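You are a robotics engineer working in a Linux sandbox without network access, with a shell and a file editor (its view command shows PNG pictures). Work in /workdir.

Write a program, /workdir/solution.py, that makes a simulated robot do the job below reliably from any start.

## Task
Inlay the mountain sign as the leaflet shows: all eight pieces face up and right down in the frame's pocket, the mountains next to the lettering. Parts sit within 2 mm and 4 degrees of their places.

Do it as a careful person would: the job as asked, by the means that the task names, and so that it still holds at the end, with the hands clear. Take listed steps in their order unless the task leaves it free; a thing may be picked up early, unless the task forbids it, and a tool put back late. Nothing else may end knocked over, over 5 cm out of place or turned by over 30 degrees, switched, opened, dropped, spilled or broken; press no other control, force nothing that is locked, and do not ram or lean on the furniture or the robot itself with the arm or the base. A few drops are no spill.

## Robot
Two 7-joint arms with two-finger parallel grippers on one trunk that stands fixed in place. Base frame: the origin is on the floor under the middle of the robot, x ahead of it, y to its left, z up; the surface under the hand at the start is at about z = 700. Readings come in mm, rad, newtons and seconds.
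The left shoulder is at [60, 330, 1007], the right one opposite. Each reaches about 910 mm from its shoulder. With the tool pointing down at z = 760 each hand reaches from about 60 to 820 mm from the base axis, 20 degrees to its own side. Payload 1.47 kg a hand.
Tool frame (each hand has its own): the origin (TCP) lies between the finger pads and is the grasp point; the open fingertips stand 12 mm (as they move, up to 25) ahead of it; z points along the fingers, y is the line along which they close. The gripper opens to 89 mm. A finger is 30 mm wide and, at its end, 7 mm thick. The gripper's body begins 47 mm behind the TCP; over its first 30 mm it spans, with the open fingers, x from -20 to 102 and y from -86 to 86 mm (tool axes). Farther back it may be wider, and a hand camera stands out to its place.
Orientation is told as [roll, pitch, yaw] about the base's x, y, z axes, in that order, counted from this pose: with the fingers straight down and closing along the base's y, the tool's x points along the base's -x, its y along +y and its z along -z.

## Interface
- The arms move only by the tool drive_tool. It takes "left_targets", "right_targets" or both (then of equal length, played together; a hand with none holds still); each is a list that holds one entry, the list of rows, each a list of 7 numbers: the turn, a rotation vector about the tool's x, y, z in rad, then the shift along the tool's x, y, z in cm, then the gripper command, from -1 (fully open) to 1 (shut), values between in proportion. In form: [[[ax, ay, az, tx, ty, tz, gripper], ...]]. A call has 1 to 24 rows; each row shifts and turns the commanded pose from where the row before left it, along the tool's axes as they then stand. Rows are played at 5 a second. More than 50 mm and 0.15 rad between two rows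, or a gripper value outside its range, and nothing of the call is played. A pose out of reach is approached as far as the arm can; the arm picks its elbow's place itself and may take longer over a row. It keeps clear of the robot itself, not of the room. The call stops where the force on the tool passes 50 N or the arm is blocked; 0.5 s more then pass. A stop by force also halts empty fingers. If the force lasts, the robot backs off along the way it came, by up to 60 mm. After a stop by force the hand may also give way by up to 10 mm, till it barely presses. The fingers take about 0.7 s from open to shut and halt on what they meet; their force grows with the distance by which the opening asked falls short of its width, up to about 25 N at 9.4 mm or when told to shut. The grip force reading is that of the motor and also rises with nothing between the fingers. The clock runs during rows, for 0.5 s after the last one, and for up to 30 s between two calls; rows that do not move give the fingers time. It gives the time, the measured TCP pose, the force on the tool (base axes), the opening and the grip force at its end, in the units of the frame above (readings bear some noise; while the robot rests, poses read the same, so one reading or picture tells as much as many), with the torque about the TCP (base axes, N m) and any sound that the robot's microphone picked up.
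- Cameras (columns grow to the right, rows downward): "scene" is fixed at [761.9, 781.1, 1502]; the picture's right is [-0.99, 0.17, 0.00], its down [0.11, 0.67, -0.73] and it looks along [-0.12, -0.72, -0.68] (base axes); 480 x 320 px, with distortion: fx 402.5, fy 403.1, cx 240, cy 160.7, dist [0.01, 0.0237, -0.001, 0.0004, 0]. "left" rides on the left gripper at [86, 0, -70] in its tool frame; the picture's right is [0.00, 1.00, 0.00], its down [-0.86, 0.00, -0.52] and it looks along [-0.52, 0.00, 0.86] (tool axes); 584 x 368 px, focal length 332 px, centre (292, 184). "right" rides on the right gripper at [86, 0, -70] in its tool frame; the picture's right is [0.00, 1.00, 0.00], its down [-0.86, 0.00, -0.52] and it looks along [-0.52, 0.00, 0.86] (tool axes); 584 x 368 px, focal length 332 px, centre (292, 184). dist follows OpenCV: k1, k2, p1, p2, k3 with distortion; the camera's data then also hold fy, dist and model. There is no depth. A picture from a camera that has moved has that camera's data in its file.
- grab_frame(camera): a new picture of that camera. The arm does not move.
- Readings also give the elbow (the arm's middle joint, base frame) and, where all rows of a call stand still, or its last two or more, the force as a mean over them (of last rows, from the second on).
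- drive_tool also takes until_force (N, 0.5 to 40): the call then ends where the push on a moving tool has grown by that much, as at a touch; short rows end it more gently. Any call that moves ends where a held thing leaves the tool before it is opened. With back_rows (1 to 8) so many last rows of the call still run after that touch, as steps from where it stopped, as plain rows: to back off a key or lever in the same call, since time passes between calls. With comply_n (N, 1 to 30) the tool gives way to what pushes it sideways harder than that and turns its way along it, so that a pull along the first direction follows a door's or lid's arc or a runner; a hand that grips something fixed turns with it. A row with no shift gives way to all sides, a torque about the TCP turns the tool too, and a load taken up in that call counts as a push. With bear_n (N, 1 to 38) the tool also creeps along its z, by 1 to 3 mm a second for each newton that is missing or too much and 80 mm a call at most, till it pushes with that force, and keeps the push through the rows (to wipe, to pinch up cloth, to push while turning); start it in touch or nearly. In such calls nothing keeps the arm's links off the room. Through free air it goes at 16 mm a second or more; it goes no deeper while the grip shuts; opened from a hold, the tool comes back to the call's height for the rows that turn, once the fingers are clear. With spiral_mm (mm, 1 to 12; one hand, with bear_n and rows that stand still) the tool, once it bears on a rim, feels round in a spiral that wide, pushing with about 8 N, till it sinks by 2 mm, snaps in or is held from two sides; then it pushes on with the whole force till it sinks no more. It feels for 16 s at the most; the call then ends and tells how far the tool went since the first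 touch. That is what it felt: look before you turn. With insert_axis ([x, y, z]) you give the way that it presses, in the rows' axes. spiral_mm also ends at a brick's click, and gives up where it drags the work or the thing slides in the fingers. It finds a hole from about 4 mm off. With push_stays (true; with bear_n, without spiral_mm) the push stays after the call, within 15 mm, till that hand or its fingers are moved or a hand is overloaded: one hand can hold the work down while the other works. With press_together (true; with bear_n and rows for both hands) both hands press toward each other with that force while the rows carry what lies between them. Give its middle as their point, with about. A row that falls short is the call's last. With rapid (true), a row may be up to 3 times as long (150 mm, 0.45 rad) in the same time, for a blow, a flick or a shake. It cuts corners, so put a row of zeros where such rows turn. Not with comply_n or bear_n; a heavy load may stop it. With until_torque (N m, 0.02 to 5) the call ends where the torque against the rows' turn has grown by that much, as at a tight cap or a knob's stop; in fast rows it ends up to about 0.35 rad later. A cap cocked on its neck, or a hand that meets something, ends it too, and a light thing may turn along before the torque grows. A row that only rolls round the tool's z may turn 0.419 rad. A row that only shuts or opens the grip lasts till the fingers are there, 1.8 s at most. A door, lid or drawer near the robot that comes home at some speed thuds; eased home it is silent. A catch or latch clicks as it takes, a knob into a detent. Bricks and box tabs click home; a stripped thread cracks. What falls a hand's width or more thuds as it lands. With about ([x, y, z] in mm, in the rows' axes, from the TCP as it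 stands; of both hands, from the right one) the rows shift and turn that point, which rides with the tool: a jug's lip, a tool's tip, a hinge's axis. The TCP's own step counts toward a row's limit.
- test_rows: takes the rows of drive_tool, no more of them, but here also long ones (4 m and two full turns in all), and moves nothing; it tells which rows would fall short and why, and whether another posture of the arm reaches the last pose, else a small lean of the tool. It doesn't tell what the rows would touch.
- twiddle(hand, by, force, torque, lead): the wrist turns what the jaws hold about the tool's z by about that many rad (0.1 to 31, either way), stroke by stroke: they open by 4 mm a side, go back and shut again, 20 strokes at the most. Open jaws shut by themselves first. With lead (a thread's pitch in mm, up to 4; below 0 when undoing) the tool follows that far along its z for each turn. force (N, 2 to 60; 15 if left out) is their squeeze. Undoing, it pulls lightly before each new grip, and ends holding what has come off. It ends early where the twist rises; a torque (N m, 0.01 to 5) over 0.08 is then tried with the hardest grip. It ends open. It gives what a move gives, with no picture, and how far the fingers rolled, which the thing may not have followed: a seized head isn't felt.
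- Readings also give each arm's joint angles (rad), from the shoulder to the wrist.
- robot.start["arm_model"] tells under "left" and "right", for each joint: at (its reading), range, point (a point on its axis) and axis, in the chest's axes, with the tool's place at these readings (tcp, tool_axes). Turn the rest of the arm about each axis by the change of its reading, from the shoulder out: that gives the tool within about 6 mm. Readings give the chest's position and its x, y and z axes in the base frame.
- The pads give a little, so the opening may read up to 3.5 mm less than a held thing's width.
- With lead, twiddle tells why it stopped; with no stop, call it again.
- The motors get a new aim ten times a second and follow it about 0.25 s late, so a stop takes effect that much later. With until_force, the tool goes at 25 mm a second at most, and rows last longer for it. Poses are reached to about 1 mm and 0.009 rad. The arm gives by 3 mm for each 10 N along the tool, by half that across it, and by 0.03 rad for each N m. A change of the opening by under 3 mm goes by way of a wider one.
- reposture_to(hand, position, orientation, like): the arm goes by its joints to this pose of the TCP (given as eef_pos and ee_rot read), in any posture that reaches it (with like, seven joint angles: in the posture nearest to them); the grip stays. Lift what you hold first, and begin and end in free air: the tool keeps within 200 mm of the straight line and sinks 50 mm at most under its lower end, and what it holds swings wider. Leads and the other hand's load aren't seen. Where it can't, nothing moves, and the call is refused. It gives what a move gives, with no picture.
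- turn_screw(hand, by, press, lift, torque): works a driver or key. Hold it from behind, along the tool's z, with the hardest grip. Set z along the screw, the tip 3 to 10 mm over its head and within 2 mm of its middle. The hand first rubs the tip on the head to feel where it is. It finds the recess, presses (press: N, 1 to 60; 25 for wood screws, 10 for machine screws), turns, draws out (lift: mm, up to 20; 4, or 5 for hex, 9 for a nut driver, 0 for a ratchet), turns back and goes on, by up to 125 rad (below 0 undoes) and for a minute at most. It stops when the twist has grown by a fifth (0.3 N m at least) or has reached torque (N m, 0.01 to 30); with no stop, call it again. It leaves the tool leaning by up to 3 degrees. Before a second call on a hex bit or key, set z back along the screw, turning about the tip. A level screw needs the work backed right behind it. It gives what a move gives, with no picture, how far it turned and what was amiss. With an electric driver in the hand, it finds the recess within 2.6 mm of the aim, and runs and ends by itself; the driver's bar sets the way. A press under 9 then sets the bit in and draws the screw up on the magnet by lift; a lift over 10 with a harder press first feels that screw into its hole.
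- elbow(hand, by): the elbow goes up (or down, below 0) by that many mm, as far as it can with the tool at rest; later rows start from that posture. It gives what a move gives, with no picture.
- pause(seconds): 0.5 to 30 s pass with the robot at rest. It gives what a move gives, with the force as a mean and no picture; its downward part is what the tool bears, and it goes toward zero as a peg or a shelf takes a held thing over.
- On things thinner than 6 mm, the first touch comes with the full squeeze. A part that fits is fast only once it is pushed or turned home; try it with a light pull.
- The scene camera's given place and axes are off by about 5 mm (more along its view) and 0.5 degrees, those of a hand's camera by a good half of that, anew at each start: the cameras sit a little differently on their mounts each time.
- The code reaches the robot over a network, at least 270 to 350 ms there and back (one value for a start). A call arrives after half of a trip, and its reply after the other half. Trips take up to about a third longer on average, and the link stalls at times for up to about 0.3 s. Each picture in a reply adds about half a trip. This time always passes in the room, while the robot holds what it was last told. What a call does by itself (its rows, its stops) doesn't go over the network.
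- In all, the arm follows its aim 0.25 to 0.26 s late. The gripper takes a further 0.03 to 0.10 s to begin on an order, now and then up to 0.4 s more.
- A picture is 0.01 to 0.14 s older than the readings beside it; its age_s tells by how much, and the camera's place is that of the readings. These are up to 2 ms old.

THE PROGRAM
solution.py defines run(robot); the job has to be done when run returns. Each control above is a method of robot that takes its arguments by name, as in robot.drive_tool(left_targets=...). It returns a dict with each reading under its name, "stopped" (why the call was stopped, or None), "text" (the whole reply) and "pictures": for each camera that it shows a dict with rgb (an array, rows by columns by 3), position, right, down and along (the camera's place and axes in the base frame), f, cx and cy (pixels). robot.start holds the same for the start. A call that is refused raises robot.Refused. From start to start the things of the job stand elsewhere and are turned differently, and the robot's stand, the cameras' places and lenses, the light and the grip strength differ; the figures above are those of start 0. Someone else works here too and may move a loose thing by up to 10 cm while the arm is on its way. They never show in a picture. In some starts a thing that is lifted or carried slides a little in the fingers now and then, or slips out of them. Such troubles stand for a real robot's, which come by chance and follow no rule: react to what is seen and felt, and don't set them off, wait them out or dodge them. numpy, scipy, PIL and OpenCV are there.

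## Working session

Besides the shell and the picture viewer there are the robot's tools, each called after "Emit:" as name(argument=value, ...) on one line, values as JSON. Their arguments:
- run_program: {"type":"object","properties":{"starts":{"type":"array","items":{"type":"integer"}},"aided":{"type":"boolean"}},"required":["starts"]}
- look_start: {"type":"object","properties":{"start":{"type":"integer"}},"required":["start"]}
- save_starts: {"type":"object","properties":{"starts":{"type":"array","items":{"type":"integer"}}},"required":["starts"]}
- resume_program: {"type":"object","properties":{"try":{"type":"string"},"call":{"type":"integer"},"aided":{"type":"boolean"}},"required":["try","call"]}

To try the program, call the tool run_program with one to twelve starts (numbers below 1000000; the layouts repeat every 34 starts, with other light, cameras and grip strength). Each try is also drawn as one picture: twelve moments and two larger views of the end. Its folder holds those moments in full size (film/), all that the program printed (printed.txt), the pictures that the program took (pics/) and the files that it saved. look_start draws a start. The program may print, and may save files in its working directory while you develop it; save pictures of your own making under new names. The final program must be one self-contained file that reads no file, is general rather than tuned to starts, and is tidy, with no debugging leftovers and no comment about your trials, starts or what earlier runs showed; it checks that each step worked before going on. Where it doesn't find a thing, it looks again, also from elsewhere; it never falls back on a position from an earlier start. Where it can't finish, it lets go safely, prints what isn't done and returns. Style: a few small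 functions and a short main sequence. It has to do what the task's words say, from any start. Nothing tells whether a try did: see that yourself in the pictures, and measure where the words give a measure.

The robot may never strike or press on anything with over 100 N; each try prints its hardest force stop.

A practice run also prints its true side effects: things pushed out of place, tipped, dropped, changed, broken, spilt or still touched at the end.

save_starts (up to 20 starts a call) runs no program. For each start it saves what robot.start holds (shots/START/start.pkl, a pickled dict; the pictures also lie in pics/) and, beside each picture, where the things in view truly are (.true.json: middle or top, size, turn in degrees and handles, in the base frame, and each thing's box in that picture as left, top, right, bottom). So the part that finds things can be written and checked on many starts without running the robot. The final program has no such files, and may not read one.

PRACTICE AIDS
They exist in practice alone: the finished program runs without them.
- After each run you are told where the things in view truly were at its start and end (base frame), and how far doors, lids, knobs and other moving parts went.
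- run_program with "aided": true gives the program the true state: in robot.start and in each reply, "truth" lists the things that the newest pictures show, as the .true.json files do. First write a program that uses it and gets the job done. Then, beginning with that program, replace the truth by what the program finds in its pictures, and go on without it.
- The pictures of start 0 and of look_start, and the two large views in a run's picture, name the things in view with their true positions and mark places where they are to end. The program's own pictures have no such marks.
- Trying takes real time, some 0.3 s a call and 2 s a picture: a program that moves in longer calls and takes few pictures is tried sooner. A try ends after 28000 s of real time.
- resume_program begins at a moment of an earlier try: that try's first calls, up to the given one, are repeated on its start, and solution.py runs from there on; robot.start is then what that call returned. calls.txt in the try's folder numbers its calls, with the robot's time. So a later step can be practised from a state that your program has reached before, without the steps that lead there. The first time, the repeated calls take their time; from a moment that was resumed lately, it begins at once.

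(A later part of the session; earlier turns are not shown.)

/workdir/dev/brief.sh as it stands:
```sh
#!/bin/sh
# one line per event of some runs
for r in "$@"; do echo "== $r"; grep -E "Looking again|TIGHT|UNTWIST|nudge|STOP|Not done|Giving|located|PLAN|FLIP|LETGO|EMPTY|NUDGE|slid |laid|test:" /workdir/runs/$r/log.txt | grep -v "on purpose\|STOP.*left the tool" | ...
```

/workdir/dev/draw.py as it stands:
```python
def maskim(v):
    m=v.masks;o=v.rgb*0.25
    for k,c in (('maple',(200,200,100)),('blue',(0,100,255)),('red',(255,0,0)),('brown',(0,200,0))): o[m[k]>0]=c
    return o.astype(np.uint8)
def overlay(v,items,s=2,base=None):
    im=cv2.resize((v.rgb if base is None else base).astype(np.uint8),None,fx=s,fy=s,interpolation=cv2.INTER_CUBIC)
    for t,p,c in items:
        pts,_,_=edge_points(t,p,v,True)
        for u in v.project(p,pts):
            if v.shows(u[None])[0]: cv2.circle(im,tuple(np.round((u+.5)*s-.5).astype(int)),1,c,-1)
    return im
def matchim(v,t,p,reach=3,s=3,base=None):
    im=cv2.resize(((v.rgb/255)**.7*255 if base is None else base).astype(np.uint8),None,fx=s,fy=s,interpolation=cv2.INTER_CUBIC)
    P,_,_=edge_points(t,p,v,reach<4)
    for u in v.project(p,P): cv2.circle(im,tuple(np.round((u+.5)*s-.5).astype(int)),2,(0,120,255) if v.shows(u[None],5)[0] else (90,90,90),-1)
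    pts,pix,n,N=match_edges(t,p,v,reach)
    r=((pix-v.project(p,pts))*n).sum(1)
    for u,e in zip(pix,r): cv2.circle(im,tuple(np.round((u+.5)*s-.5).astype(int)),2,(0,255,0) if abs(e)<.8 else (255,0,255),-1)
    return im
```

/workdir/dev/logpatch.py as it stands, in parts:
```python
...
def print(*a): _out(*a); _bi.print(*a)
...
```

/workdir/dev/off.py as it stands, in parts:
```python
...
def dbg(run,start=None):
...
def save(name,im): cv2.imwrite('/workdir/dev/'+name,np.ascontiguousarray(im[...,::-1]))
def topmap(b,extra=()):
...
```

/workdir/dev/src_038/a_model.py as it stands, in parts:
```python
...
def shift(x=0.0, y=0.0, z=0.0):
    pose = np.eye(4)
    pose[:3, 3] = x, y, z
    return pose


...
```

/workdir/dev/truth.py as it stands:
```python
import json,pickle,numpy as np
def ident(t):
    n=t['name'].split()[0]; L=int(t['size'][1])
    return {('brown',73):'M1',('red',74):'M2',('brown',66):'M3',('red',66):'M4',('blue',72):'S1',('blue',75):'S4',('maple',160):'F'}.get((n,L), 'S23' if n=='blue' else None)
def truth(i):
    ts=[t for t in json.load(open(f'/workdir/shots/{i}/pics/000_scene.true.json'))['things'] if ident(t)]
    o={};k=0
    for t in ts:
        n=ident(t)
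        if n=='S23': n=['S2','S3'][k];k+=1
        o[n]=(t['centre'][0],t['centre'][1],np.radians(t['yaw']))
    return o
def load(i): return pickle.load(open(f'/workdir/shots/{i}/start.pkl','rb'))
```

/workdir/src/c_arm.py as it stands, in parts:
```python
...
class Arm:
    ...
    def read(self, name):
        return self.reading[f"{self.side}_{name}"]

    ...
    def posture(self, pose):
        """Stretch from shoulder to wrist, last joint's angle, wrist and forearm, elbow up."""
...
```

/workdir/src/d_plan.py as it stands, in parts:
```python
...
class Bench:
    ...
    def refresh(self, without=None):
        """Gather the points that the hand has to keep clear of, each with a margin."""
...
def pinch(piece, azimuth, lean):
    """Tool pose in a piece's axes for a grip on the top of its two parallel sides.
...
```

```bash
cd /workdir; dev/brief.sh 038_start102 038_start104 038_start106
```

```text
== 038_start102
[84 PLAN M1 right 0.00 39.70 46.70 slot|!!: the fingers met something beside the M1.|[102 loc M1 2.79 0.78 699.3 yaw 119.3 tilt -0.0,-0.0>|[102 PLAN M1 right 1.09 73.48 89.00 table 699.3 tilt 0.0,0.0>|laid <0.1 0.6 0.2|[117 PLAN M1 right 0.00 39.70 57.70 slot|[143 PLAN M2 right 0.00 39.70 57.70 slot|[170 PLAN M3 right 0.00 39.70 57.70 slot|[194 PLAN M4 right 2.93 65.51 83.51 table 699.5 tilt 0.0,0.0>|laid <-0.5 0.1 -0.2|[213 PLAN M4 right 0.00 39.70 57.70 slot|[236 PLAN S1 right 0.20 39.70 57.70 slot|[274 PLAN S2 left 0.31 39.70 57.70 table 699.5 tilt 0.0,0.0>|laid <0.3 0.9 0.0|[291 PLAN S2 right 0.40 39.70 57.70 slot|[316 PLAN S3 right 0.00 39.70 57.70 slot|[339 PLAN S4 right 0.31 39.70 57.70 slot|

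== 038_start104
[85 PLAN M1 right 0.00 39.70 57.70 slot|[115 PLAN M2 right 0.00 39.70 57.70 slot|[144 PLAN M3 right 0.00 39.70 57.70 slot|[171 PLAN M4 right 2.86 48.70 66.70 table 699.4 tilt 0.0,0.0>|laid <0.6 1.0 -0.2|[189 PLAN M4 right 0.00 39.70 57.70 slot|[216 PLAN S1 right 0.51 39.70 57.70 slot|[255 PLAN S2 left 0.31 39.70 57.70 table 699.4 tilt 0.0,0.0>|laid <-0.3 1.2 -0.2|[275 PLAN S2 right 0.40 39.70 57.70 slot|!!: the fingers missed the S2.|[299 loc S2 2.95 0.87 699.4 yaw -104.6 tilt 0.0,0.0>|[299 PLAN S2 right 0.00 39.70 57.70 slot|[326 PLAN S3 right 0.20 39.70 57.70 slot|[357 PLAN S4 right 0.00 39.70 57.70 slot|

== 038_start106
[5 8s] UNTWIST right [1.64 -0.24 -1.35 2.10 -0.26 1.11 -2.73] 0.20|[84 PLAN M1 right 0.18 39.70 57.70 slot|[119 PLAN M2 left 1.48 39.70 57.70 slot|!!: the M2 is not where it was.|[140 loc M2 2.71 0.84 699.3 yaw -140.2 tilt 0.0,-0.0>|[142 PLAN M2 right 0.40 39.70 57.70 slot|[170 PLAN M3 right 0.00 39.70 57.70 slot|!!: the fingers missed the M3.|[192 loc M3 2.95 0.94 699.2 yaw -144.9 tilt -0.0,-0.0>|[192 PLAN M3 right 0.00 39.70 57.70 slot|[224 PLAN M4 right 2.08 48.70 66.70 table 699.2 tilt 0.0,0.0>|laid <-0.7 -1.1 0.1|[242 PLAN M4 right 0.00 39.70 57.70 slot|[268 PLAN S1 right 0.39 39.70 57.70 slot|!!: the S1 slipped out of the fingers.|[294 loc S1 3.04 0.94 699.2 yaw -158.6 tilt 0.0,0.0>|[294 PLAN S1 right 0.41 39.70 57.70 slot|[324 PLAN S2 left 0.31 39.70 57.70 table 699.2 tilt 0.0,0.0>|laid <0.5 0.8 -0.1|[341 PLAN S2 right 0.40 39.70 57.70 slot|[367 PLAN S3 left 1.39 39.70 51.70 table 699.3 tilt 0.0,0.0>|!!: the fingers met something beside the S3.|[387 loc S3 3.01 0.90 699.3 yaw -130.2 tilt -0.0,0.0>|[387 PLAN S3 left 1.56 39.70 51.70 slot|[417 PLAN S4 right 0.40 39.70 57.70 slot|
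```

```bash
cd /workdir; grep -B14 "fingers missed" runs/038_start104/log.txt | cut -c1-220; echo; grep -B12 "fingers missed" runs/038_start106/log.txt | cut -c1-220; echo; grep -B6 "met something" runs/038_start102/log.txt runs/038_start106/log.txt -h | cut -c1-220
```

```text
[264 518s]   gentle 1.70 5.60
[265 520s] gripped 39.40 39.70 <0.4 -0.3 -0.0 yaw 0.2 tilt 0.1,-0.2> [-0.20 -0.20 0.40]
[267 522s]   watch blue sky piece 2 0.63 <0.5 -0.0 0.0 yaw -0.0 tilt -0.0,0.3>
[267 522s]   slid? 0.96 3.37 <0.8 1.0 -1.0 yaw 0.3 tilt 0.2,2.6>
[269 534s]   at left <472.0 -50.1 760.9 az -14.7 z -0.00,0.01> stretch 486 roll 2.65/2.12 q [-0.   0.9  0.9  1.8 -0.9  0.9 -2.1]
[272 542s] laid <-0.3 1.2 -0.2 yaw 0.4 tilt -0.0,0.2>
[274 546s]   at left <472.9 -49.0 790.1 az -14.7 z 0.00,0.00> stretch 486 roll 2.65/2.46 q [ 0.4  0.6  0.4  1.8 -0.3  0.8 -2.5]
[275 551s]   at left <310.7 348.4 1038.2 az 39.9 z -0.00,-0.00> stretch 329 roll 2.52/2.51 q [-0.1 -0.8 -0.   2.5 -0.   1.5 -2.5]
[275 551s] PLAN blue sky piece 2 right 0.40 39.70 57.70 <-2.1 11.3 36.6 az 90.0 z 0.00,0.00> None
[277 556s]   at right <480.4 -51.1 794.6 az -14.8 z 0.00,-0.00> stretch 429 roll -2.29/-2.19 q [ 0.3  0.4  0.2  2.1 -0.2  0.7 -2.2]
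[278 556s]   track blue sky piece 2 [0.98] <-0.8 1.2 0.0 yaw 0.0 tilt 0.0,0.0>
[280 560s]   track blue sky piece 2 [0.79 0.79] <0.2 0.2 0.0 yaw 0.1 tilt -0.0,-0.0>
[284 566s]   gentle 1.60 5.70
[285 568s] gripped 39.30 39.70 <-0.9 -0.6 -1.6 yaw 0.1 tilt -0.2,-0.1> [-1.00 0.60 -0.30]
Looking again: the fingers missed the blue sky piece 2.

[162 323s]   slid? 0.88 0.90 <0.1 -0.5 0.4 yaw -0.1 tilt -0.1,-0.6>
[162 323s]   track frame [1.00] <-0.5 0.1 -0.0 yaw -0.0 tilt 0.0,0.0>
[163 326s] aimed <-0.2 1.8 1.9 yaw 0.0 tilt 0.4,-0.2> 4.46 [-0.80 -0.50 0.10] False
[164 329s] entered <-0.4 2.0 -2.3 yaw 0.0 tilt 0.4,0.0> 0.30 [-3.30 -1.80 2.40] False
[165 330s] rested <-0.5 1.9 -2.4 yaw -0.1 tilt 0.2,0.1> 0.23 [-1.20 -3.90 3.00] False
[169 339s] touched 0.09 [1.50 -0.70 1.30] stopped in row 12 (right hand): the force on the tool changed by as mu
[170 341s] PLAN brown mountain piece 3 right 0.00 39.70 57.70 <-1.2 0.0 42.6 az 90.0 z 0.00,0.00> None
[172 344s]   at right <447.8 8.6 803.7 az -53.9 z -0.00,0.00> stretch 440 roll -1.49/-1.30 q [ 0.3  0.4  0.5  2.1 -0.3  0.7 -1.3]
[173 344s]   track brown mountain piece 3 [1.00] <-1.0 0.0 0.0 yaw -0.3 tilt 0.0,-0.0>
[175 349s]   track brown mountain piece 3 [1.00] <-0.0 0.2 0.0 yaw -0.1 tilt 0.0,0.0>
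[177 352s]   gentle 1.90 6.50
[178 354s] gripped 39.60 39.70 <0.3 -0.4 -2.0 yaw 0.3 tilt -0.2,-0.1> [-1.00 -1.20 1.80]
Looking again: the fingers missed the brown mountain piece 3.

[84 138s] found blue sky piece 1 0.76 <379.3 -92.2 699.3 yaw -104.7 tilt 0.0,-0.0>
[84 138s] found red mountain piece 4 0.74 <779.0 -63.9 699.3 yaw -136.4 tilt -0.0,0.0>
[84 138s] PLAN brown mountain piece 1 right 0.00 39.70 46.70 <-2.6 -9.9 42.6 az 90.0 z 0.00,0.00> None
[86 173s]   at right <501.7 -255.1 801.8 az -151.0 z -0.00,0.00> stretch 375 roll -0.34/-0.23 q [-0.3  0.2  0.4  2.3 -0.2  0.6 -0.2]
[87 173s]   track brown mountain piece 1 [0.98] <-0.1 0.4 -0.0 yaw 0.1 tilt 0.0,-0.0>
[89 177s] met <-0.7 -1.4 -48.2 yaw 0.2 tilt 0.0,-0.6> [-1.90 2.60 1.20]
Looking again: the fingers met something beside the brown mountain piece 1.
--
[365 715s] touched -0.13 [-0.90 0.00 -0.10] stopped in row 12 (right hand): the force on the tool changed by as mu
[367 726s]   at right <311.1 -345.8 1041.9 az -89.9 z -0.00,-0.00> stretch 333 roll -1.63/-1.70 q [-0.2 -0.8  0.1  2.5  0.1  1.5 -1.7]
[367 726s] PLAN blue sky piece 3 left 1.39 39.70 51.70 <1.3 -1.1 31.5 az -90.0 z -0.00,0.09> <390.9 -70.2 699.3 yaw -150.7 tilt 0.0,0.0>
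[370 733s]   at left <711.6 52.8 791.1 az 139.6 z 0.07,-0.06> stretch 612 roll 0.33/0.28 q [ 0.3  1.   0.1  1.1 -0.1  1.  -0.3]
[371 733s]   track blue sky piece 3 [1.00] <0.8 -0.2 0.0 yaw -0.1 tilt -0.0,-0.0>
[373 740s] met <0.1 -0.7 -5.2 yaw 0.0 tilt 0.2,0.2> [0.20 -0.20 1.20]
Looking again: the fingers met something beside the blue sky piece 3.
```

Emit:
run_program(starts=[91,107,108,109,111,113,114,115,116,117,118,119])

```text
start 91: the program ran to its end; ended at 718 s after 396 calls; force stops 0; side effects: none; picture: runs/039_start91/film.png
truly, at the start (base frame, mm): maple sign frame middle [574.0, -90.0, 710.0], turned -130.0 degrees; brown mountain piece middle [459.0, -192.0, 712.0], turned -110.0 degrees; blue sky piece middle [353.0, -100.0, 709.0], turned -151.0 degrees; red mountain piece middle [544.0, 130.0, 712.0], turned -150.0 degrees; blue sky piece middle [627.0, 223.0, 709.0], turned -132.0 degrees; brown mountain piece middle [443.0, 0.0, 712.0], turned -114.0 degrees; blue sky piece middle [639.0, 86.0, 709.0], turned -11.0 degrees; red mountain piece middle [707.0, -13.0, 712.0], turned -131.0 degrees; blue sky piece middle [467.0, 79.0, 709.0], turned -132.0 degrees
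truly, at the end (base frame, mm): maple sign frame middle [574.0, -90.0, 710.0], turned -130.0 degrees; brown mountain piece middle [608.0, -39.0, 725.0], turned -130.0 degrees; blue sky piece middle [632.0, -60.0, 722.0], turned -130.0 degrees; red mountain piece middle [583.0, -70.0, 725.0], turned -130.0 degrees; blue sky piece middle [612.0, -95.0, 722.0], turned -130.0 degrees; brown mountain piece middle [554.0, -97.0, 725.0], turned -130.0 degrees; blue sky piece middle [587.0, -125.0, 722.0], turned -130.0 degrees; red mountain piece middle [529.0, -128.0, 725.0], turned -130.0 degrees; blue sky piece middle [555.0, -150.0, 722.0], turned -130.0 degrees
Looking again: the blue sky piece 2 slipped out of the fingers.
Looking again: the blue sky piece 2 slipped out of the fingers.

start 107: the program ran to its end; ended at 581 s after 333 calls; force stops 0; side effects: none; picture: runs/039_start107/film.png
truly, at the start (base frame, mm): maple sign frame middle [614.0, -8.0, 710.0], turned -145.0 degrees; brown mountain piece middle [565.0, -171.0, 712.0], turned -133.0 degrees; blue sky piece middle [398.0, 27.0, 709.0], turned 66.0 degrees; red mountain piece middle [595.0, 207.0, 712.0], turned -131.0 degrees; blue sky piece middle [651.0, 271.0, 709.0], turned -90.0 degrees; brown mountain piece middle [466.0, 56.0, 712.0], turned -134.0 degrees; blue sky piece middle [709.0, 137.0, 709.0], turned -121.0 degrees; red mountain piece middle [835.0, 31.0, 712.0], turned -134.0 degrees; blue sky piece middle [509.0, 139.0, 709.0], turned -148.0 degrees
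truly, at the end (base frame, mm): maple sign frame middle [614.0, -6.0, 710.0], turned -146.0 degrees; brown mountain piece middle [660.0, 33.0, 725.0], turned -145.0 degrees; blue sky piece middle [678.0, 7.0, 722.0], turned -146.0 degrees; red mountain piece middle [627.0, 11.0, 725.0], turned -145.0 degrees; blue sky piece middle [649.0, -21.0, 722.0], turned -146.0 degrees; brown mountain piece middle [592.0, -8.0, 725.0], turned -146.0 degrees; blue sky piece middle [616.0, -43.0, 722.0], turned -146.0 degrees; red mountain piece middle [559.0, -31.0, 725.0], turned -146.0 degrees; blue sky piece middle [579.0, -60.0, 722.0], turned -146.0 degrees
truly, parts that move: sanding disc turns from 0 (shut) to 360 (open) degrees: 0 at the start, 0 to 0 on the way, 0 at the end

start 108: the program ran to its end; ended at 747 s after 427 calls; force stops 0; side effects: none; picture: runs/039_start108/film.png
truly, at the start (base frame, mm): maple sign frame middle [624.0, -143.0, 710.0], turned -129.0 degrees; brown mountain piece middle [541.0, -279.0, 712.0], turned -131.0 degrees; blue sky piece middle [433.0, -128.0, 709.0], turned 150.0 degrees; red mountain piece middle [611.0, 57.0, 712.0], turned -133.0 degrees; blue sky piece middle [662.0, 161.0, 709.0], turned -121.0 degrees; brown mountain piece middle [484.0, -38.0, 712.0], turned -159.0 degrees; blue sky piece middle [710.0, 11.0, 709.0], turned -130.0 degrees; red mountain piece middle [831.0, -138.0, 712.0], turned -153.0 degrees; blue sky piece middle [545.0, 5.0, 709.0], turned -135.0 degrees; cast cap lifter middle [780.0, 112.0, 711.0], turned -121.0 degrees
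truly, at the end (base frame, mm): maple sign frame middle [621.0, -171.0, 710.0], turned -128.0 degrees; brown mountain piece middle [653.0, -119.0, 725.0], turned -128.0 degrees; blue sky piece middle [678.0, -139.0, 722.0], turned -128.0 degrees; red mountain piece middle [628.0, -151.0, 725.0], turned -128.0 degrees; blue sky piece middle [659.0, -174.0, 722.0], turned -128.0 degrees; brown mountain piece middle [601.0, -180.0, 725.0], turned -128.0 degrees; blue sky piece middle [635.0, -206.0, 722.0], turned -128.0 degrees; red mountain piece middle [577.0, -211.0, 725.0], turned -128.0 degrees; blue sky piece middle [603.0, -232.0, 722.0], turned -127.0 degrees
truly, parts that move: sanding disc turns from 0 (shut) to 360 (open) degrees: 0 at the start, 0 to 0 on the way, 0 at the end
Looking again: the frame is not where it was.
Looking again: the red mountain piece 2 slipped out of the fingers.

start 109: the program ran to its end; ended at 666 s after 366 calls; force stops 0; side effects: none; picture: runs/039_start109/film.png
truly, at the start (base frame, mm): maple sign frame middle [631.0, -83.0, 710.0], turned -124.0 degrees; brown mountain piece middle [550.0, -231.0, 712.0], turned -130.0 degrees; blue sky piece middle [387.0, -62.0, 709.0], turned -136.0 degrees; red mountain piece middle [614.0, 134.0, 712.0], turned -154.0 degrees; blue sky piece middle [661.0, 201.0, 709.0], turned -127.0 degrees; brown mountain piece middle [466.0, -24.0, 712.0], turned -135.0 degrees; blue sky piece middle [708.0, 99.0, 709.0], turned -125.0 degrees; red mountain piece middle [777.0, 30.0, 712.0], turned -122.0 degrees; blue sky piece middle [547.0, 62.0, 709.0], turned -160.0 degrees
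truly, at the end (base frame, mm): maple sign frame middle [631.0, -83.0, 710.0], turned -124.0 degrees; brown mountain piece middle [660.0, -30.0, 725.0], turned -125.0 degrees; blue sky piece middle [686.0, -48.0, 722.0], turned -124.0 degrees; red mountain piece middle [637.0, -63.0, 725.0], turned -125.0 degrees; blue sky piece middle [670.0, -85.0, 722.0], turned -124.0 degrees; brown mountain piece middle [611.0, -93.0, 725.0], turned -124.0 degrees; blue sky piece middle [647.0, -117.0, 722.0], turned -124.0 degrees; red mountain piece middle [589.0, -126.0, 725.0], turned -124.0 degrees; blue sky piece middle [617.0, -146.0, 722.0], turned -123.0 degrees
Looking again: the blue sky piece 2 is not where it was.

start 111: the program ran to its end; ended at 589 s after 328 calls; force stops 0; side effects: none; picture: runs/039_start111/film.png
truly, at the start (base frame, mm): maple sign frame middle [627.0, -25.0, 710.0], turned -145.0 degrees; brown mountain piece middle [458.0, -79.0, 712.0], turned -127.0 degrees; blue sky piece middle [387.0, 14.0, 709.0], turned -143.0 degrees; red mountain piece middle [617.0, 215.0, 712.0], turned -133.0 degrees; blue sky piece middle [679.0, 284.0, 709.0], turned -119.0 degrees; brown mountain piece middle [468.0, 81.0, 712.0], turned -125.0 degrees; blue sky piece middle [702.0, 166.0, 709.0], turned -148.0 degrees; red mountain piece middle [789.0, 73.0, 712.0], turned -104.0 degrees; blue sky piece middle [563.0, 161.0, 709.0], turned -134.0 degrees; cast cap lifter middle [780.0, 253.0, 711.0], turned -121.0 degrees
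truly, at the end (base frame, mm): maple sign frame middle [627.0, -25.0, 710.0], turned -145.0 degrees; brown mountain piece middle [673.0, 15.0, 725.0], turned -145.0 degrees; blue sky piece middle [691.0, -11.0, 722.0], turned -145.0 degrees; red mountain piece middle [640.0, -8.0, 725.0], turned -145.0 degrees; blue sky piece middle [662.0, -40.0, 722.0], turned -145.0 degrees; brown mountain piece middle [605.0, -27.0, 725.0], turned -145.0 degrees; blue sky piece middle [630.0, -62.0, 722.0], turned -145.0 degrees; red mountain piece middle [573.0, -50.0, 725.0], turned -145.0 degrees; blue sky piece middle [593.0, -78.0, 722.0], turned -145.0 degrees
Looking again: the blue sky piece 4 is not where it was.

start 113: the program ran to its end; ended at 759 s after 414 calls; force stops 0; side effects: none; picture: runs/039_start113/film.png
truly, at the start (base frame, mm): maple sign frame middle [676.0, -134.0, 710.0], turned -132.0 degrees; brown mountain piece middle [536.0, -224.0, 712.0], turned -137.0 degrees; blue sky piece middle [471.0, -125.0, 709.0], turned -119.0 degrees; red mountain piece middle [654.0, 84.0, 712.0], turned -139.0 degrees; blue sky piece middle [703.0, 174.0, 709.0], turned -118.0 degrees; brown mountain piece middle [526.0, -8.0, 712.0], turned -121.0 degrees; blue sky piece middle [740.0, 11.0, 709.0], turned -118.0 degrees; red mountain piece middle [814.0, -66.0, 712.0], turned -136.0 degrees; blue sky piece middle [611.0, 5.0, 709.0], turned -127.0 degrees; cast cap lifter middle [816.0, 147.0, 711.0], turned -121.0 degrees; cast cap lifter middle [907.0, 210.0, 711.0], turned -133.0 degrees
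truly, at the end (base frame, mm): maple sign frame middle [676.0, -133.0, 710.0], turned -132.0 degrees; brown mountain piece middle [712.0, -84.0, 725.0], turned -132.0 degrees; blue sky piece middle [735.0, -105.0, 722.0], turned -132.0 degrees; red mountain piece middle [685.0, -114.0, 725.0], turned -132.0 degrees; blue sky piece middle [714.0, -139.0, 722.0], turned -132.0 degrees; brown mountain piece middle [656.0, -141.0, 725.0], turned -132.0 degrees; blue sky piece middle [687.0, -169.0, 722.0], turned -132.0 degrees; red mountain piece middle [629.0, -170.0, 725.0], turned -132.0 degrees; blue sky piece middle [655.0, -193.0, 722.0], turned -132.0 degrees

start 114: the program ran to its end; ended at 650 s after 370 calls; force stops 0; side effects: none; picture: runs/039_start114/film.png
truly, at the start (base frame, mm): maple sign frame middle [630.0, -165.0, 710.0], turned -129.0 degrees; brown mountain piece middle [475.0, -225.0, 712.0], turned -147.0 degrees; blue sky piece middle [412.0, -136.0, 709.0], turned -154.0 degrees; red mountain piece middle [649.0, 62.0, 712.0], turned -132.0 degrees; blue sky piece middle [711.0, 170.0, 709.0], turned -122.0 degrees; brown mountain piece middle [492.0, -56.0, 712.0], turned -143.0 degrees; blue sky piece middle [735.0, -21.0, 709.0], turned -62.0 degrees; red mountain piece middle [820.0, -119.0, 712.0], turned -104.0 degrees; blue sky piece middle [561.0, -10.0, 709.0], turned -177.0 degrees; cast cap lifter middle [780.0, 112.0, 711.0], turned -121.0 degrees
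truly, at the end (base frame, mm): maple sign frame middle [628.0, -162.0, 710.0], turned -129.0 degrees; brown mountain piece middle [661.0, -112.0, 725.0], turned -129.0 degrees; blue sky piece middle [686.0, -132.0, 722.0], turned -129.0 degrees; red mountain piece middle [636.0, -143.0, 725.0], turned -129.0 degrees; blue sky piece middle [666.0, -167.0, 722.0], turned -129.0 degrees; brown mountain piece middle [608.0, -171.0, 725.0], turned -129.0 degrees; blue sky piece middle [640.0, -198.0, 722.0], turned -129.0 degrees; red mountain piece middle [582.0, -201.0, 725.0], turned -129.0 degrees; blue sky piece middle [608.0, -223.0, 722.0], turned -129.0 degrees

start 115: the program ran to its end; ended at 860 s after 446 calls; force stops 0; side effects: none; picture: runs/039_start115/film.png
truly, at the start (base frame, mm): maple sign frame middle [666.0, -126.0, 710.0], turned -140.0 degrees; brown mountain piece middle [519.0, -204.0, 712.0], turned -154.0 degrees; blue sky piece middle [429.0, -137.0, 709.0], turned -88.0 degrees; red mountain piece middle [633.0, 114.0, 712.0], turned -142.0 degrees; blue sky piece middle [702.0, 202.0, 709.0], turned -120.0 degrees; brown mountain piece middle [473.0, -36.0, 712.0], turned -116.0 degrees; blue sky piece middle [705.0, 55.0, 709.0], turned -145.0 degrees; red mountain piece middle [810.0, -15.0, 712.0], turned -118.0 degrees; blue sky piece middle [526.0, 24.0, 709.0], turned -138.0 degrees; cast cap lifter middle [816.0, 147.0, 711.0], turned -121.0 degrees
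truly, at the end (base frame, mm): maple sign frame middle [665.0, -126.0, 710.0], turned -140.0 degrees; brown mountain piece middle [707.0, -82.0, 725.0], turned -139.0 degrees; blue sky piece middle [728.0, -106.0, 722.0], turned -140.0 degrees; red mountain piece middle [677.0, -107.0, 725.0], turned -139.0 degrees; blue sky piece middle [702.0, -137.0, 722.0], turned -139.0 degrees; brown mountain piece middle [644.0, -131.0, 725.0], turned -139.0 degrees; blue sky piece middle [672.0, -163.0, 722.0], turned -139.0 degrees; red mountain piece middle [613.0, -157.0, 725.0], turned -139.0 degrees; blue sky piece middle [636.0, -183.0, 722.0], turned -139.0 degrees
Looking again: the brown mountain piece 1 is not where it was.
Looking again: the red mountain piece 4 slipped out of the fingers.

start 116: the program ran to its end; ended at 655 s after 370 calls; force stops 0; side effects: none; picture: runs/039_start116/film.png
truly, at the start (base frame, mm): maple sign frame middle [594.0, -129.0, 710.0], turned -137.0 degrees; brown mountain piece middle [467.0, -228.0, 712.0], turned -34.0 degrees; blue sky piece middle [381.0, -117.0, 709.0], turned -71.0 degrees; red mountain piece middle [593.0, 100.0, 712.0], turned -140.0 degrees; blue sky piece middle [622.0, 158.0, 709.0], turned -130.0 degrees; brown mountain piece middle [449.0, -39.0, 712.0], turned -136.0 degrees; blue sky piece middle [675.0, 68.0, 709.0], turned -60.0 degrees; red mountain piece middle [731.0, -19.0, 712.0], turned -144.0 degrees; blue sky piece middle [502.0, 0.0, 709.0], turned -131.0 degrees
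truly, at the end (base frame, mm): maple sign frame middle [593.0, -128.0, 710.0], turned -137.0 degrees; brown mountain piece middle [633.0, -83.0, 725.0], turned -137.0 degrees; blue sky piece middle [655.0, -106.0, 722.0], turned -137.0 degrees; red mountain piece middle [604.0, -110.0, 725.0], turned -137.0 degrees; blue sky piece middle [631.0, -138.0, 722.0], turned -137.0 degrees; brown mountain piece middle [572.0, -134.0, 725.0], turned -137.0 degrees; blue sky piece middle [601.0, -165.0, 722.0], turned -137.0 degrees; red mountain piece middle [543.0, -160.0, 725.0], turned -137.0 degrees; blue sky piece middle [566.0, -186.0, 722.0], turned -137.0 degrees
Looking again: the blue sky piece 2 has to be found first.

start 117: the program ran to its end; ended at 591 s after 332 calls; force stops 0; side effects: none; picture: runs/039_start117/film.png
truly, at the start (base frame, mm): maple sign frame middle [589.0, -93.0, 710.0], turned -134.0 degrees; brown mountain piece middle [495.0, -245.0, 712.0], turned -154.0 degrees; blue sky piece middle [411.0, -138.0, 709.0], turned -140.0 degrees; red mountain piece middle [574.0, 116.0, 712.0], turned -153.0 degrees; blue sky piece middle [629.0, 164.0, 709.0], turned -125.0 degrees; brown mountain piece middle [455.0, 5.0, 712.0], turned -161.0 degrees; blue sky piece middle [690.0, 60.0, 709.0], turned -163.0 degrees; red mountain piece middle [734.0, -25.0, 712.0], turned -131.0 degrees; blue sky piece middle [521.0, 52.0, 709.0], turned -153.0 degrees; cast cap lifter middle [745.0, 147.0, 711.0], turned -121.0 degrees
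truly, at the end (base frame, mm): maple sign frame middle [589.0, -92.0, 710.0], turned -134.0 degrees; brown mountain piece middle [626.0, -44.0, 725.0], turned -134.0 degrees; blue sky piece middle [649.0, -66.0, 722.0], turned -134.0 degrees; red mountain piece middle [598.0, -73.0, 725.0], turned -134.0 degrees; blue sky piece middle [626.0, -99.0, 722.0], turned -134.0 degrees; brown mountain piece middle [568.0, -99.0, 725.0], turned -134.0 degrees; blue sky piece middle [599.0, -128.0, 722.0], turned -134.0 degrees; red mountain piece middle [540.0, -127.0, 725.0], turned -134.0 degrees; blue sky piece middle [565.0, -151.0, 722.0], turned -134.0 degrees

start 118: the program ran to its end; ended at 720 s after 430 calls; force stops 0; side effects: none; picture: runs/039_start118/film.png
truly, at the start (base frame, mm): maple sign frame middle [637.0, -174.0, 710.0], turned -134.0 degrees; brown mountain piece middle [535.0, -290.0, 712.0], turned -135.0 degrees; blue sky piece middle [445.0, -202.0, 709.0], turned 2.0 degrees; red mountain piece middle [583.0, 75.0, 712.0], turned -149.0 degrees; blue sky piece middle [688.0, 162.0, 709.0], turned -158.0 degrees; brown mountain piece middle [471.0, -70.0, 712.0], turned -134.0 degrees; blue sky piece middle [689.0, 20.0, 709.0], turned -130.0 degrees; red mountain piece middle [798.0, -108.0, 712.0], turned -132.0 degrees; blue sky piece middle [514.0, 11.0, 709.0], turned -138.0 degrees; cast cap lifter middle [780.0, 112.0, 711.0], turned -121.0 degrees; cast cap lifter middle [872.0, 175.0, 711.0], turned -133.0 degrees; cast cap lifter middle [935.0, 266.0, 711.0], turned -145.0 degrees
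truly, at the end (base frame, mm): maple sign frame middle [617.0, -116.0, 710.0], turned -130.0 degrees; brown mountain piece middle [651.0, -65.0, 725.0], turned -130.0 degrees; blue sky piece middle [676.0, -86.0, 722.0], turned -130.0 degrees; red mountain piece middle [626.0, -96.0, 725.0], turned -130.0 degrees; blue sky piece middle [655.0, -120.0, 722.0], turned -130.0 degrees; brown mountain piece middle [597.0, -124.0, 725.0], turned -130.0 degrees; blue sky piece middle [630.0, -151.0, 722.0], turned -130.0 degrees; red mountain piece middle [572.0, -154.0, 725.0], turned -130.0 degrees; blue sky piece middle [598.0, -176.0, 722.0], turned -130.0 degrees
Looking again: the frame does not feel as high as it looks.

start 119: the program ran to its end; ended at 785 s after 443 calls; force stops 0; side effects: none; picture: runs/039_start119/film.png
truly, at the start (base frame, mm): maple sign frame middle [647.0, -112.0, 710.0], turned -133.0 degrees; brown mountain piece middle [560.0, -246.0, 712.0], turned -108.0 degrees; blue sky piece middle [455.0, -144.0, 709.0], turned -110.0 degrees; red mountain piece middle [631.0, 91.0, 712.0], turned -145.0 degrees; blue sky piece middle [717.0, 187.0, 709.0], turned -114.0 degrees; brown mountain piece middle [477.0, -29.0, 712.0], turned -121.0 degrees; blue sky piece middle [763.0, 18.0, 709.0], turned -132.0 degrees; red mountain piece middle [851.0, -50.0, 712.0], turned -146.0 degrees; blue sky piece middle [562.0, 0.0, 709.0], turned -146.0 degrees
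truly, at the end (base frame, mm): maple sign frame middle [710.0, -106.0, 710.0], turned -135.0 degrees; brown mountain piece middle [748.0, -59.0, 725.0], turned -134.0 degrees; blue sky piece middle [455.0, -144.0, 709.0], turned -110.0 degrees; red mountain piece middle [722.0, -89.0, 725.0], turned -134.0 degrees; blue sky piece middle [717.0, 187.0, 709.0], turned -114.0 degrees; brown mountain piece middle [690.0, -113.0, 725.0], turned -134.0 degrees; blue sky piece middle [763.0, 18.0, 709.0], turned -132.0 degrees; red mountain piece middle [662.0, -142.0, 725.0], turned -134.0 degrees; blue sky piece middle [562.0, 0.0, 709.0], turned -146.0 degrees
Looking again: the frame does not feel as high as it looks.
Looking again: the slot of the blue sky piece 1 is out of reach.
Looking again: the slot of the blue sky piece 1 is out of reach.
Looking again: the slot of the blue sky piece 1 is out of reach.
Looking again: the slot of the blue sky piece 1 is out of reach.
Looking again: the slot of the blue sky piece 1 is out of reach.
Looking again: the slot of the blue sky piece 1 is out of reach.
Looking again: the slot of the blue sky piece 1 is out of reach.
Looking again: the slot of the blue sky piece 1 is out of reach.
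Looking again: the slot of the blue sky piece 1 is out of reach.
Looking again: the slot of the blue sky piece 1 is out of reach.
Giving up: too many tries.
Not done: the blue sky piece 1 is not inlaid.
Not done: the blue sky piece 2 is not inlaid.
Not done: the blue sky piece 3 is not inlaid.
Not done: the blue sky piece 4 is not inlaid.
```

```bash
cd /workdir; for r in 119 118 108; do echo "== $r"; grep -E "frame|touched|mount|calibrated|Looking" runs/039_start$r/log.txt | cut -c1-170 | head -16; done; cat > dev/t43.py <<'E'
exec(open('/workdir/dev/off.py').read())
b,V,d=dbg('039_start119')
for p in b.pieces[:4]: p.inlaid=True
b.refresh()
print(b.frame.pose[:3,3], [a.shoulder for a in b.arms])
for p in b.pieces:
  out=[]
  for lean in (0,20,25,30,35):
    best=[]
    for arm, azimuth, s in itertools.product(b.arms, (np.pi / 2, -np.pi / 2),(1,-1)):
        pose=b.frame.pose@p.slot@pinch(p,azimuth,np.radians(s*lean))
        best.append((round(arm.posture(pose)[0]),round(arm.posture(shift(z=40)@pose)[0]),arm.side[0]))
    out.append(min(best))
  print(p.name,out)
save('x.png',topmap(b))
E
python3 dev/t43.py
```

```text
== 119
[2 0s] frame [0.91 0.00 0.00 0.89 0.00 0.00] <647.3 -117.5 702.5 yaw -133.0 tilt 0.0,0.0>
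[72 87s] frame [0.85 0.00 0.00 0.00 0.86 0.00 0.00 0.00 0.00 0.00 0.00 0.00 0.00 0.00 0.76 0.00 0.00 0.00 0.00 0.00] <647.8 -102.2 703.1 yaw -133.0 tilt -0.0,-0.0>
[81 112s] mount 0.92 <646.5 -111.3 699.8 yaw -133.1 tilt -0.0,-0.0>
[83 119s] touched -10.65 [-0.10 0.90 -1.00] None
Looking again: the frame does not feel as high as it looks.
[87 124s] frame [] None
[93 137s] frame [0.84 0.00 0.00] <715.3 -112.2 699.9 yaw -134.3 tilt 0.0,0.0>
[159 215s] frame [0.00 0.00 0.00 0.00 0.00 0.00 0.90 0.00 0.00 0.98 0.00 0.00 0.85 0.00 0.00 0.93 0.00 0.00] <708.8 -106.0 699.7 yaw -134.4 tilt -0.0,-0.0>
[168 241s] mount 0.88 <709.3 -106.6 699.9 yaw -134.3 tilt 0.0,-0.0>
[170 248s] touched -0.60 [0.40 -0.10 1.10] stopped in row 14 (right hand): the force on the tool changed by as mu
[171 250s] calibrated right <-2.4 -4.4 -4.6 yaw -0.2 tilt 0.1,0.1> <709.4 -106.6 699.3 yaw -134.3 tilt 0.0,-0.0>
[171 250s] found red mountain piece 2 0.83 <628.2 98.3 699.3 yaw -144.2 tilt -0.0,-0.0>
[171 250s] found brown mountain piece 3 0.82 <471.9 -26.9 699.3 yaw -120.6 tilt 0.0,0.0>
[171 250s] found brown mountain piece 1 0.82 <550.5 -245.6 699.3 yaw -108.6 tilt -0.0,-0.0>
[171 250s] found red mountain piece 4 0.76 <849.0 -41.8 699.3 yaw -146.1 tilt -0.0,0.0>
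[181 288s] mount 0.95 <709.5 -106.9 699.3 yaw -134.6 tilt 0.0,-0.0>
== 118
[2 0s] frame [0.92 0.00 0.00] <634.9 -172.9 701.1 yaw -134.4 tilt -0.0,0.0>
[71 86s] frame [0.95 0.00 0.00 0.86 0.00 0.00 0.98 0.00 0.00 0.68 0.00 0.00 0.00 0.00 0.00 0.00 0.00] <638.3 -173.2 702.5 yaw -134.4 tilt 0.0,0.0>
[80 110s] mount 0.93 <636.7 -173.7 699.8 yaw -134.4 tilt 0.0,-0.0>
[82 118s] touched -8.67 [-0.80 0.20 -0.10] None
Looking again: the frame does not feel as high as it looks.
[86 122s] frame [0.00 0.00 0.00] <593.5 -101.3 699.4 yaw -42.2 tilt 0.0,0.0>
[92 136s] frame [0.83 0.00 0.00] <618.3 -116.7 698.4 yaw -129.3 tilt 0.0,-0.0>
[158 217s] frame [0.81 0.00 0.00 0.00 0.00 0.00 0.87 0.00 0.00 0.00 0.00 0.89 0.00 0.00 0.81 0.29 0.00 0.93 0.00 0.00] <619.6 -117.2 698.8 yaw -129.2 tilt -0.0,-0.0>
[167 238s] mount 0.90 <619.0 -117.0 699.5 yaw -129.2 tilt -0.0,-0.0>
[169 245s] touched -0.15 [-0.70 -0.20 0.40] stopped in row 15 (right hand): the force on the tool changed by as mu
[170 247s] calibrated right <-0.4 0.3 5.0 yaw 0.1 tilt 0.0,-0.1> <619.0 -117.0 699.3 yaw -129.2 tilt -0.0,-0.0>
[170 247s] found brown mountain piece 3 0.85 <466.1 -67.4 699.3 yaw -133.5 tilt -0.0,-0.0>
[170 247s] found brown mountain piece 1 0.84 <526.8 -285.6 699.3 yaw -135.4 tilt 0.0,-0.0>
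[170 247s] found red mountain piece 2 0.83 <581.6 82.2 699.3 yaw -149.1 tilt -0.0,-0.0>
[170 247s] found red mountain piece 4 0.80 <795.0 -100.4 699.3 yaw -132.4 tilt -0.0,-0.0>
[170 247s] PLAN brown mountain piece 1 right 0.00 39.70 57.70 <-2.6 -9.9 42.6 az 90.0 z 0.00,0.00> None
== 108
[2 0s] frame [0.89 0.00 0.00 0.87 0.00 0.00] <625.1 -146.4 700.2 yaw -128.4 tilt 0.0,0.0>
[73 85s] frame [0.92 0.00 0.00 0.00 0.00 0.00 0.64 0.00 0.00 0.85 0.00 0.00 0.00 0.00 0.00 0.85 0.00 0.00 0.18 0.00 0.00 0.00 0.00 0.00] <622.9 -145.7 693.7 yaw -128.8 ti
[82 110s] mount 0.93 <623.6 -142.7 699.4 yaw -128.7 tilt 0.0,-0.0>
[84 117s] touched -0.11 [0.80 0.30 1.10] stopped in row 14 (right hand): the force on the tool changed by as mu
[85 119s] calibrated right <0.1 -3.3 -7.4 yaw -0.1 tilt -0.1,-0.2> <623.6 -142.7 699.2 yaw -128.7 tilt 0.0,-0.0>
[85 119s] found brown mountain piece 3 0.88 <480.6 -33.2 699.2 yaw -159.7 tilt 0.0,-0.0>
[85 119s] found brown mountain piece 1 0.84 <531.1 -275.9 699.2 yaw -130.9 tilt 0.0,-0.0>
[85 119s] found red mountain piece 4 0.84 <829.5 -130.5 699.2 yaw -153.7 tilt -0.0,-0.0>
[85 119s] found red mountain piece 2 0.78 <607.1 63.4 699.2 yaw -131.9 tilt -0.0,0.0>
[85 119s] PLAN brown mountain piece 1 right 0.00 39.70 57.70 <-2.6 -9.9 42.6 az 90.0 z 0.00,0.00> None
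[90 144s]   track brown mountain piece 1 [0.98] <-1.2 0.7 0.0 yaw -0.3 tilt -0.0,0.0>
[92 148s]   track brown mountain piece 1 [0.93] <0.4 -0.3 0.0 yaw -0.3 tilt 0.0,0.0>
[99 157s]   watch brown mountain piece 1 0.75 <0.1 0.8 0.0 yaw 0.0 tilt 0.0,0.4>
[101 161s]   watch brown mountain piece 1 0.84 <0.1 0.3 0.0 yaw 0.0 tilt -0.0,0.5>
[101 161s]   track frame [0.22 0.24] <-1.0 0.1 -0.0 yaw 0.3 tilt -0.0,-0.0>
Looking again: the frame is not where it was.
[ 710.3  -105.83  699.25] [array([  60. ,  330.1, 1006.9]), array([  60. , -329.9, 1006.9])]
brown mountain piece 1 [(656, 657, 'r'), (622, 620, 'l'), (606, 603, 'l'), (591, 588, 'l'), (579, 575, 'l')]
red mountain piece 2 [(624, 625, 'r'), (597, 596, 'r'), (592, 591, 'r'), (589, 587, 'r'), (580, 575, 'l')]
brown mountain piece 3 [(587, 588, 'r'), (559, 558, 'r'), (555, 554, 'r'), (552, 550, 'r'), (550, 547, 'r')]
red mountain piece 4 [(546, 547, 'r'), (519, 518, 'r'), (515, 513, 'r'), (513, 510, 'r'), (511, 508, 'r')]
blue sky piece 1 [(688, 689, 'r'), (652, 652, 'r'), (646, 645, 'r'), (641, 639, 'r'), (637, 634, 'r')]
blue sky piece 2 [(653, 654, 'r'), (616, 616, 'r'), (610, 609, 'r'), (605, 603, 'r'), (602, 599, 'r')]
blue sky piece 3 [(614, 615, 'r'), (578, 577, 'r'), (572, 570, 'r'), (568, 565, 'r'), (565, 561, 'r')]
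blue sky piece 4 [(580, 581, 'r'), (543, 541, 'r'), (537, 535, 'r'), (533, 530, 'r'), (531, 527, 'r')]
```

View /workdir/runs/039_start119/film.png

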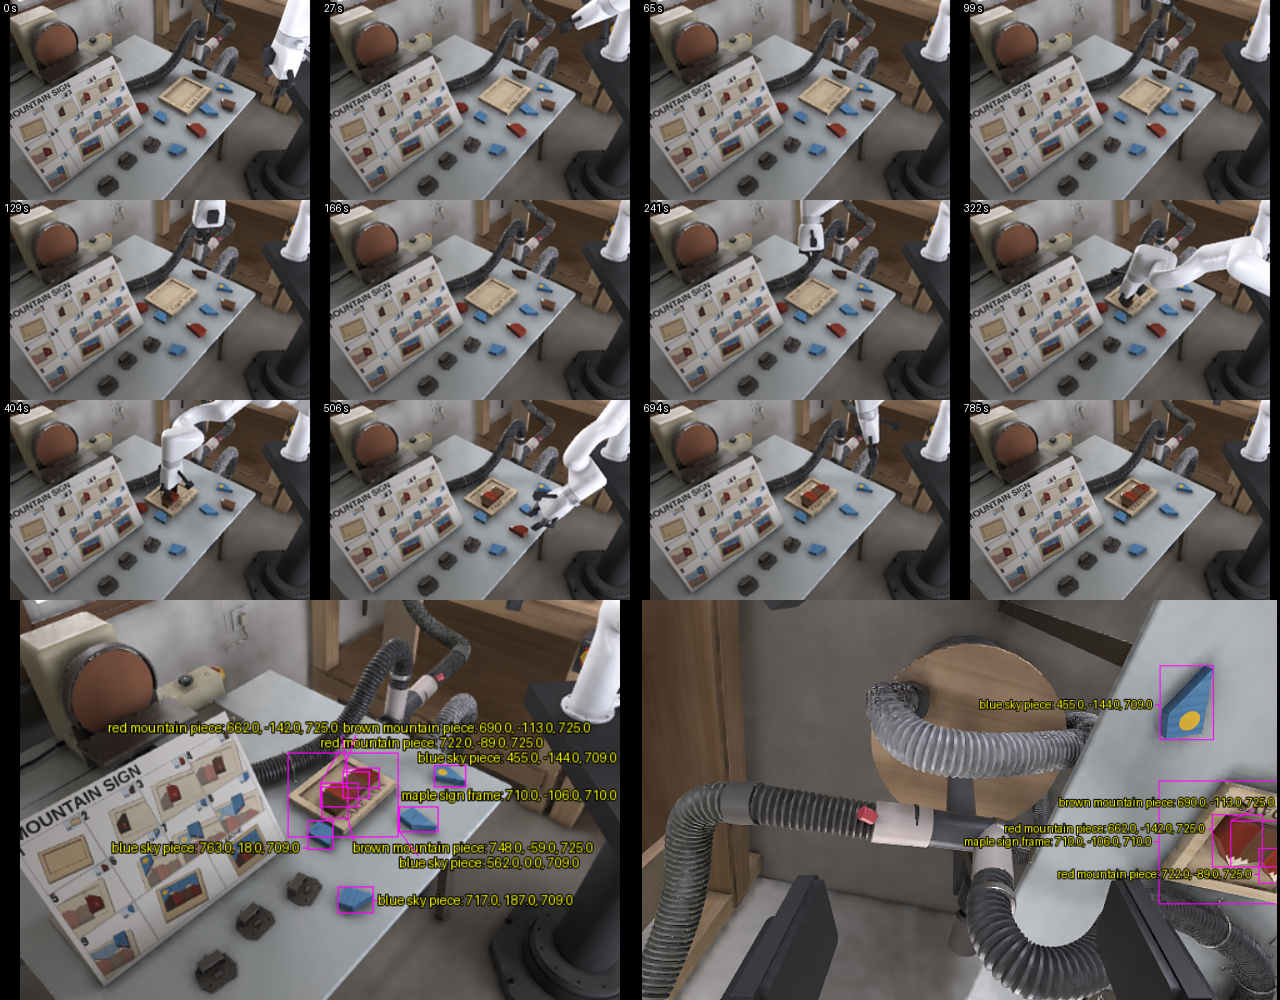

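```bash
cd /workdir; cat src/a_model.py
```

```text
"""Inlay the mountain sign: four mountains, then four sky pieces, left to right.

Lengths are in mm, angles in rad, poses are 4 x 4 matrices. A thing's own axes are those
of the finished sign: x along the lettering, y toward the sky, z up from its underside.
"""
import copy
import itertools

import cv2
import numpy as np
from scipy.ndimage import gaussian_filter1d, map_coordinates
from scipy.spatial import cKDTree
from scipy.spatial.transform import Rotation

TABLE = 700.0
RIM, FLOOR = 21.0, 13.0             # heights of the frame's face and of its pocket's floor
POCKET = (-80.3, -43.3, 80.3, 62.3)
RIDGE = (32, 74, 46, 66, 30)        # the skyline over the pocket's lower edge, strip by strip
STRIP, PICTURE, KERF, BEVEL = 40.0, 105.0, 0.15, 0.8


class Trouble(Exception):
    """A step did not work out."""


# ---------------------------------------------------------------- poses and shapes

def shift(x=0.0, y=0.0, z=0.0):
    pose = np.eye(4)
    pose[:3, 3] = x, y, z
    return pose


def turn(x=0.0, y=0.0, z=0.0):
    pose = np.eye(4)
    pose[:3, :3] = cv2.Rodrigues(np.array([x, y, z], float))[0]
    return pose


def twist(six):
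    return shift(*six[:3]) @ turn(*six[3:])


def inverse(pose):
    return np.linalg.inv(pose)


def apply(pose, points):
    return points @ pose[:3, :3].T + pose[:3, 3]


def apply_each(poses, points):
    return points @ poses[:, :3, :3].transpose(0, 2, 1) + poses[:, None, :3, 3]


def rotvec(pose):
    return Rotation.from_matrix(pose[:3, :3]).as_rotvec()


def unit(v):
    return v / (np.linalg.norm(v, axis=-1, keepdims=True) + 1e-12)


def around(count):
    """So many angles, spread evenly over a full turn."""
    return np.arange(count) * 2 * np.pi / count


def heading(pose):
    return np.arctan2(pose[1, 0], pose[0, 0])


def slant(pose):
    """Angle between a thing's z axis and the vertical."""
    return np.arccos(np.clip(pose[2, 2], -1, 1))


def apart(a, b):
    """Distance and angle between two poses."""
    between = inverse(a) @ b
    return np.linalg.norm(between[:3, 3]), np.linalg.norm(rotvec(between))


def alike(a, b, distance, angle):
    return bool(np.less(apart(a, b), (distance, angle)).all())


def rectangle(x0, y0, x1, y1):
    return np.array([(x0, y0), (x1, y0), (x1, y1), (x0, y1)], float)


def at_height(outline, z):
    return np.c_[outline, np.full(len(outline), z)]


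def sides(outline):
    """Start, end and outward normal of each side of a counter-clockwise outline."""
    ends = np.roll(outline, -1, axis=0)
    return list(zip(outline, ends, unit((ends - outline)[:, ::-1] * [1, -1])))


def inset(outline, by):
    normals = np.array([n for _, _, n in sides(outline)])
    before = np.roll(normals, 1, axis=0)
    return outline - by * (normals + before) / (1 + (normals * before).sum(1))[:, None]


def tipped(thing, angle):
    """The turns that tip a thing over each of its sides by an angle."""
    return [turn(-angle * y, angle * x) for _, _, (x, y) in sides(thing.outline)]


class Thing:
    """An upright prism of one colour, with the pose at which it was last seen."""

    def __init__(self, name, colour, outline, height, rounding):
        self.name, self.colour, self.outline, self.height = name, colour, outline, height
        self.rounding = rounding
        self.corners = np.r_[at_height(outline, 0), at_height(outline, height)]
        self.pose = None
        self.edges = []                     # start, end and the normals of the two faces
        core, up = sides(inset(outline, rounding)), np.array([0, 0, 1.0])
        for (a, b, n), (_, _, before) in zip(core, core[-1:] + core[:-1]):
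            low, high = at_height([a, b], rounding), at_height([a, b], height - rounding)
            n, before = np.r_[n, 0], np.r_[before, 0]
            self.edges += [(*high, up, n), (*low, -up, n), (low[0], high[0], before, n)]
        self.lips = []                      # the sharp edges round a pocket
        self.peak = None                    # the corner under a snow cap
        xs, ys = (np.arange(lo + 2, hi, 4.0) for lo, hi in zip(outline.min(0), outline.max(0)))
        grid = np.array([p for p in itertools.product(xs, ys)
                         if all((p - a) @ n < 0 for a, _, n in sides(outline))])
        rim = np.concatenate([np.linspace(a, b, int(np.linalg.norm(b - a) / 3))
                              for a, b, _ in sides(outline)])
        self.face = at_height(grid, height)
        self.skin = np.concatenate([self.face] + [at_height(rim, z)
                                                  for z in np.arange(height, 0, -7)])

    def snowy(self, points):
        if self.peak is None:
            return np.zeros(len(points), bool)
        return (np.linalg.norm(points - self.peak, axis=1) < 20) & (points[:, 2] > self.height - 1)


class Frame(Thing):
    def __init__(self):
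        super().__init__("frame", "maple", rectangle(-98, -80, 98, 80), RIM, rounding=2.0)
        up = np.array([0, 0, 1.0])
        self.lips = [(*at_height([a, b], RIM), up, -np.r_[n, 0])
                     for a, b, n in sides(rectangle(*POCKET))]
        sunken = ((self.skin[:, :2] > POCKET[:2]) & (self.skin[:, :2] < POCKET[2:])).all(axis=1)
        self.skin[sunken, 2] = FLOOR


class Piece(Thing):
    def __init__(self, strip, sky):
        left, right = RIDGE[strip:strip + 2]
        if sky:
            shape = [(0, left), (STRIP, right), (STRIP, PICTURE), (0, PICTURE)]
        else:
            shape = [(0, 0), (STRIP, 0), (STRIP, right), (0, left)]
        shape = inset(np.array(shape, float), KERF) + [strip * STRIP - 80, -43]
        moments = cv2.moments(shape.astype(np.float32))
        middle = np.array([moments["m10"], moments["m01"]]) / moments["m00"]
        colour = "blue" if sky else ("brown", "red")[strip % 2]
        name = f"{colour} {'sky' if sky else 'mountain'} piece {strip + 1}"
        super().__init__(name, colour, shape - middle, 18.0 if sky else 24.0, BEVEL)
        self.strip, self.sky = strip, sky
        self.slot = shift(*middle, FLOOR)   # its place in the frame
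        if not sky:
            self.peak = np.r_[max(self.outline, key=lambda p: p[1]), self.height]
        self.shell = np.r_[self.skin, self.face * [1, 1, 0]][::2]
        self.grasp = None                   # the tool's pose in its axes while it is held
        self.pressed = self.inlaid = False
```

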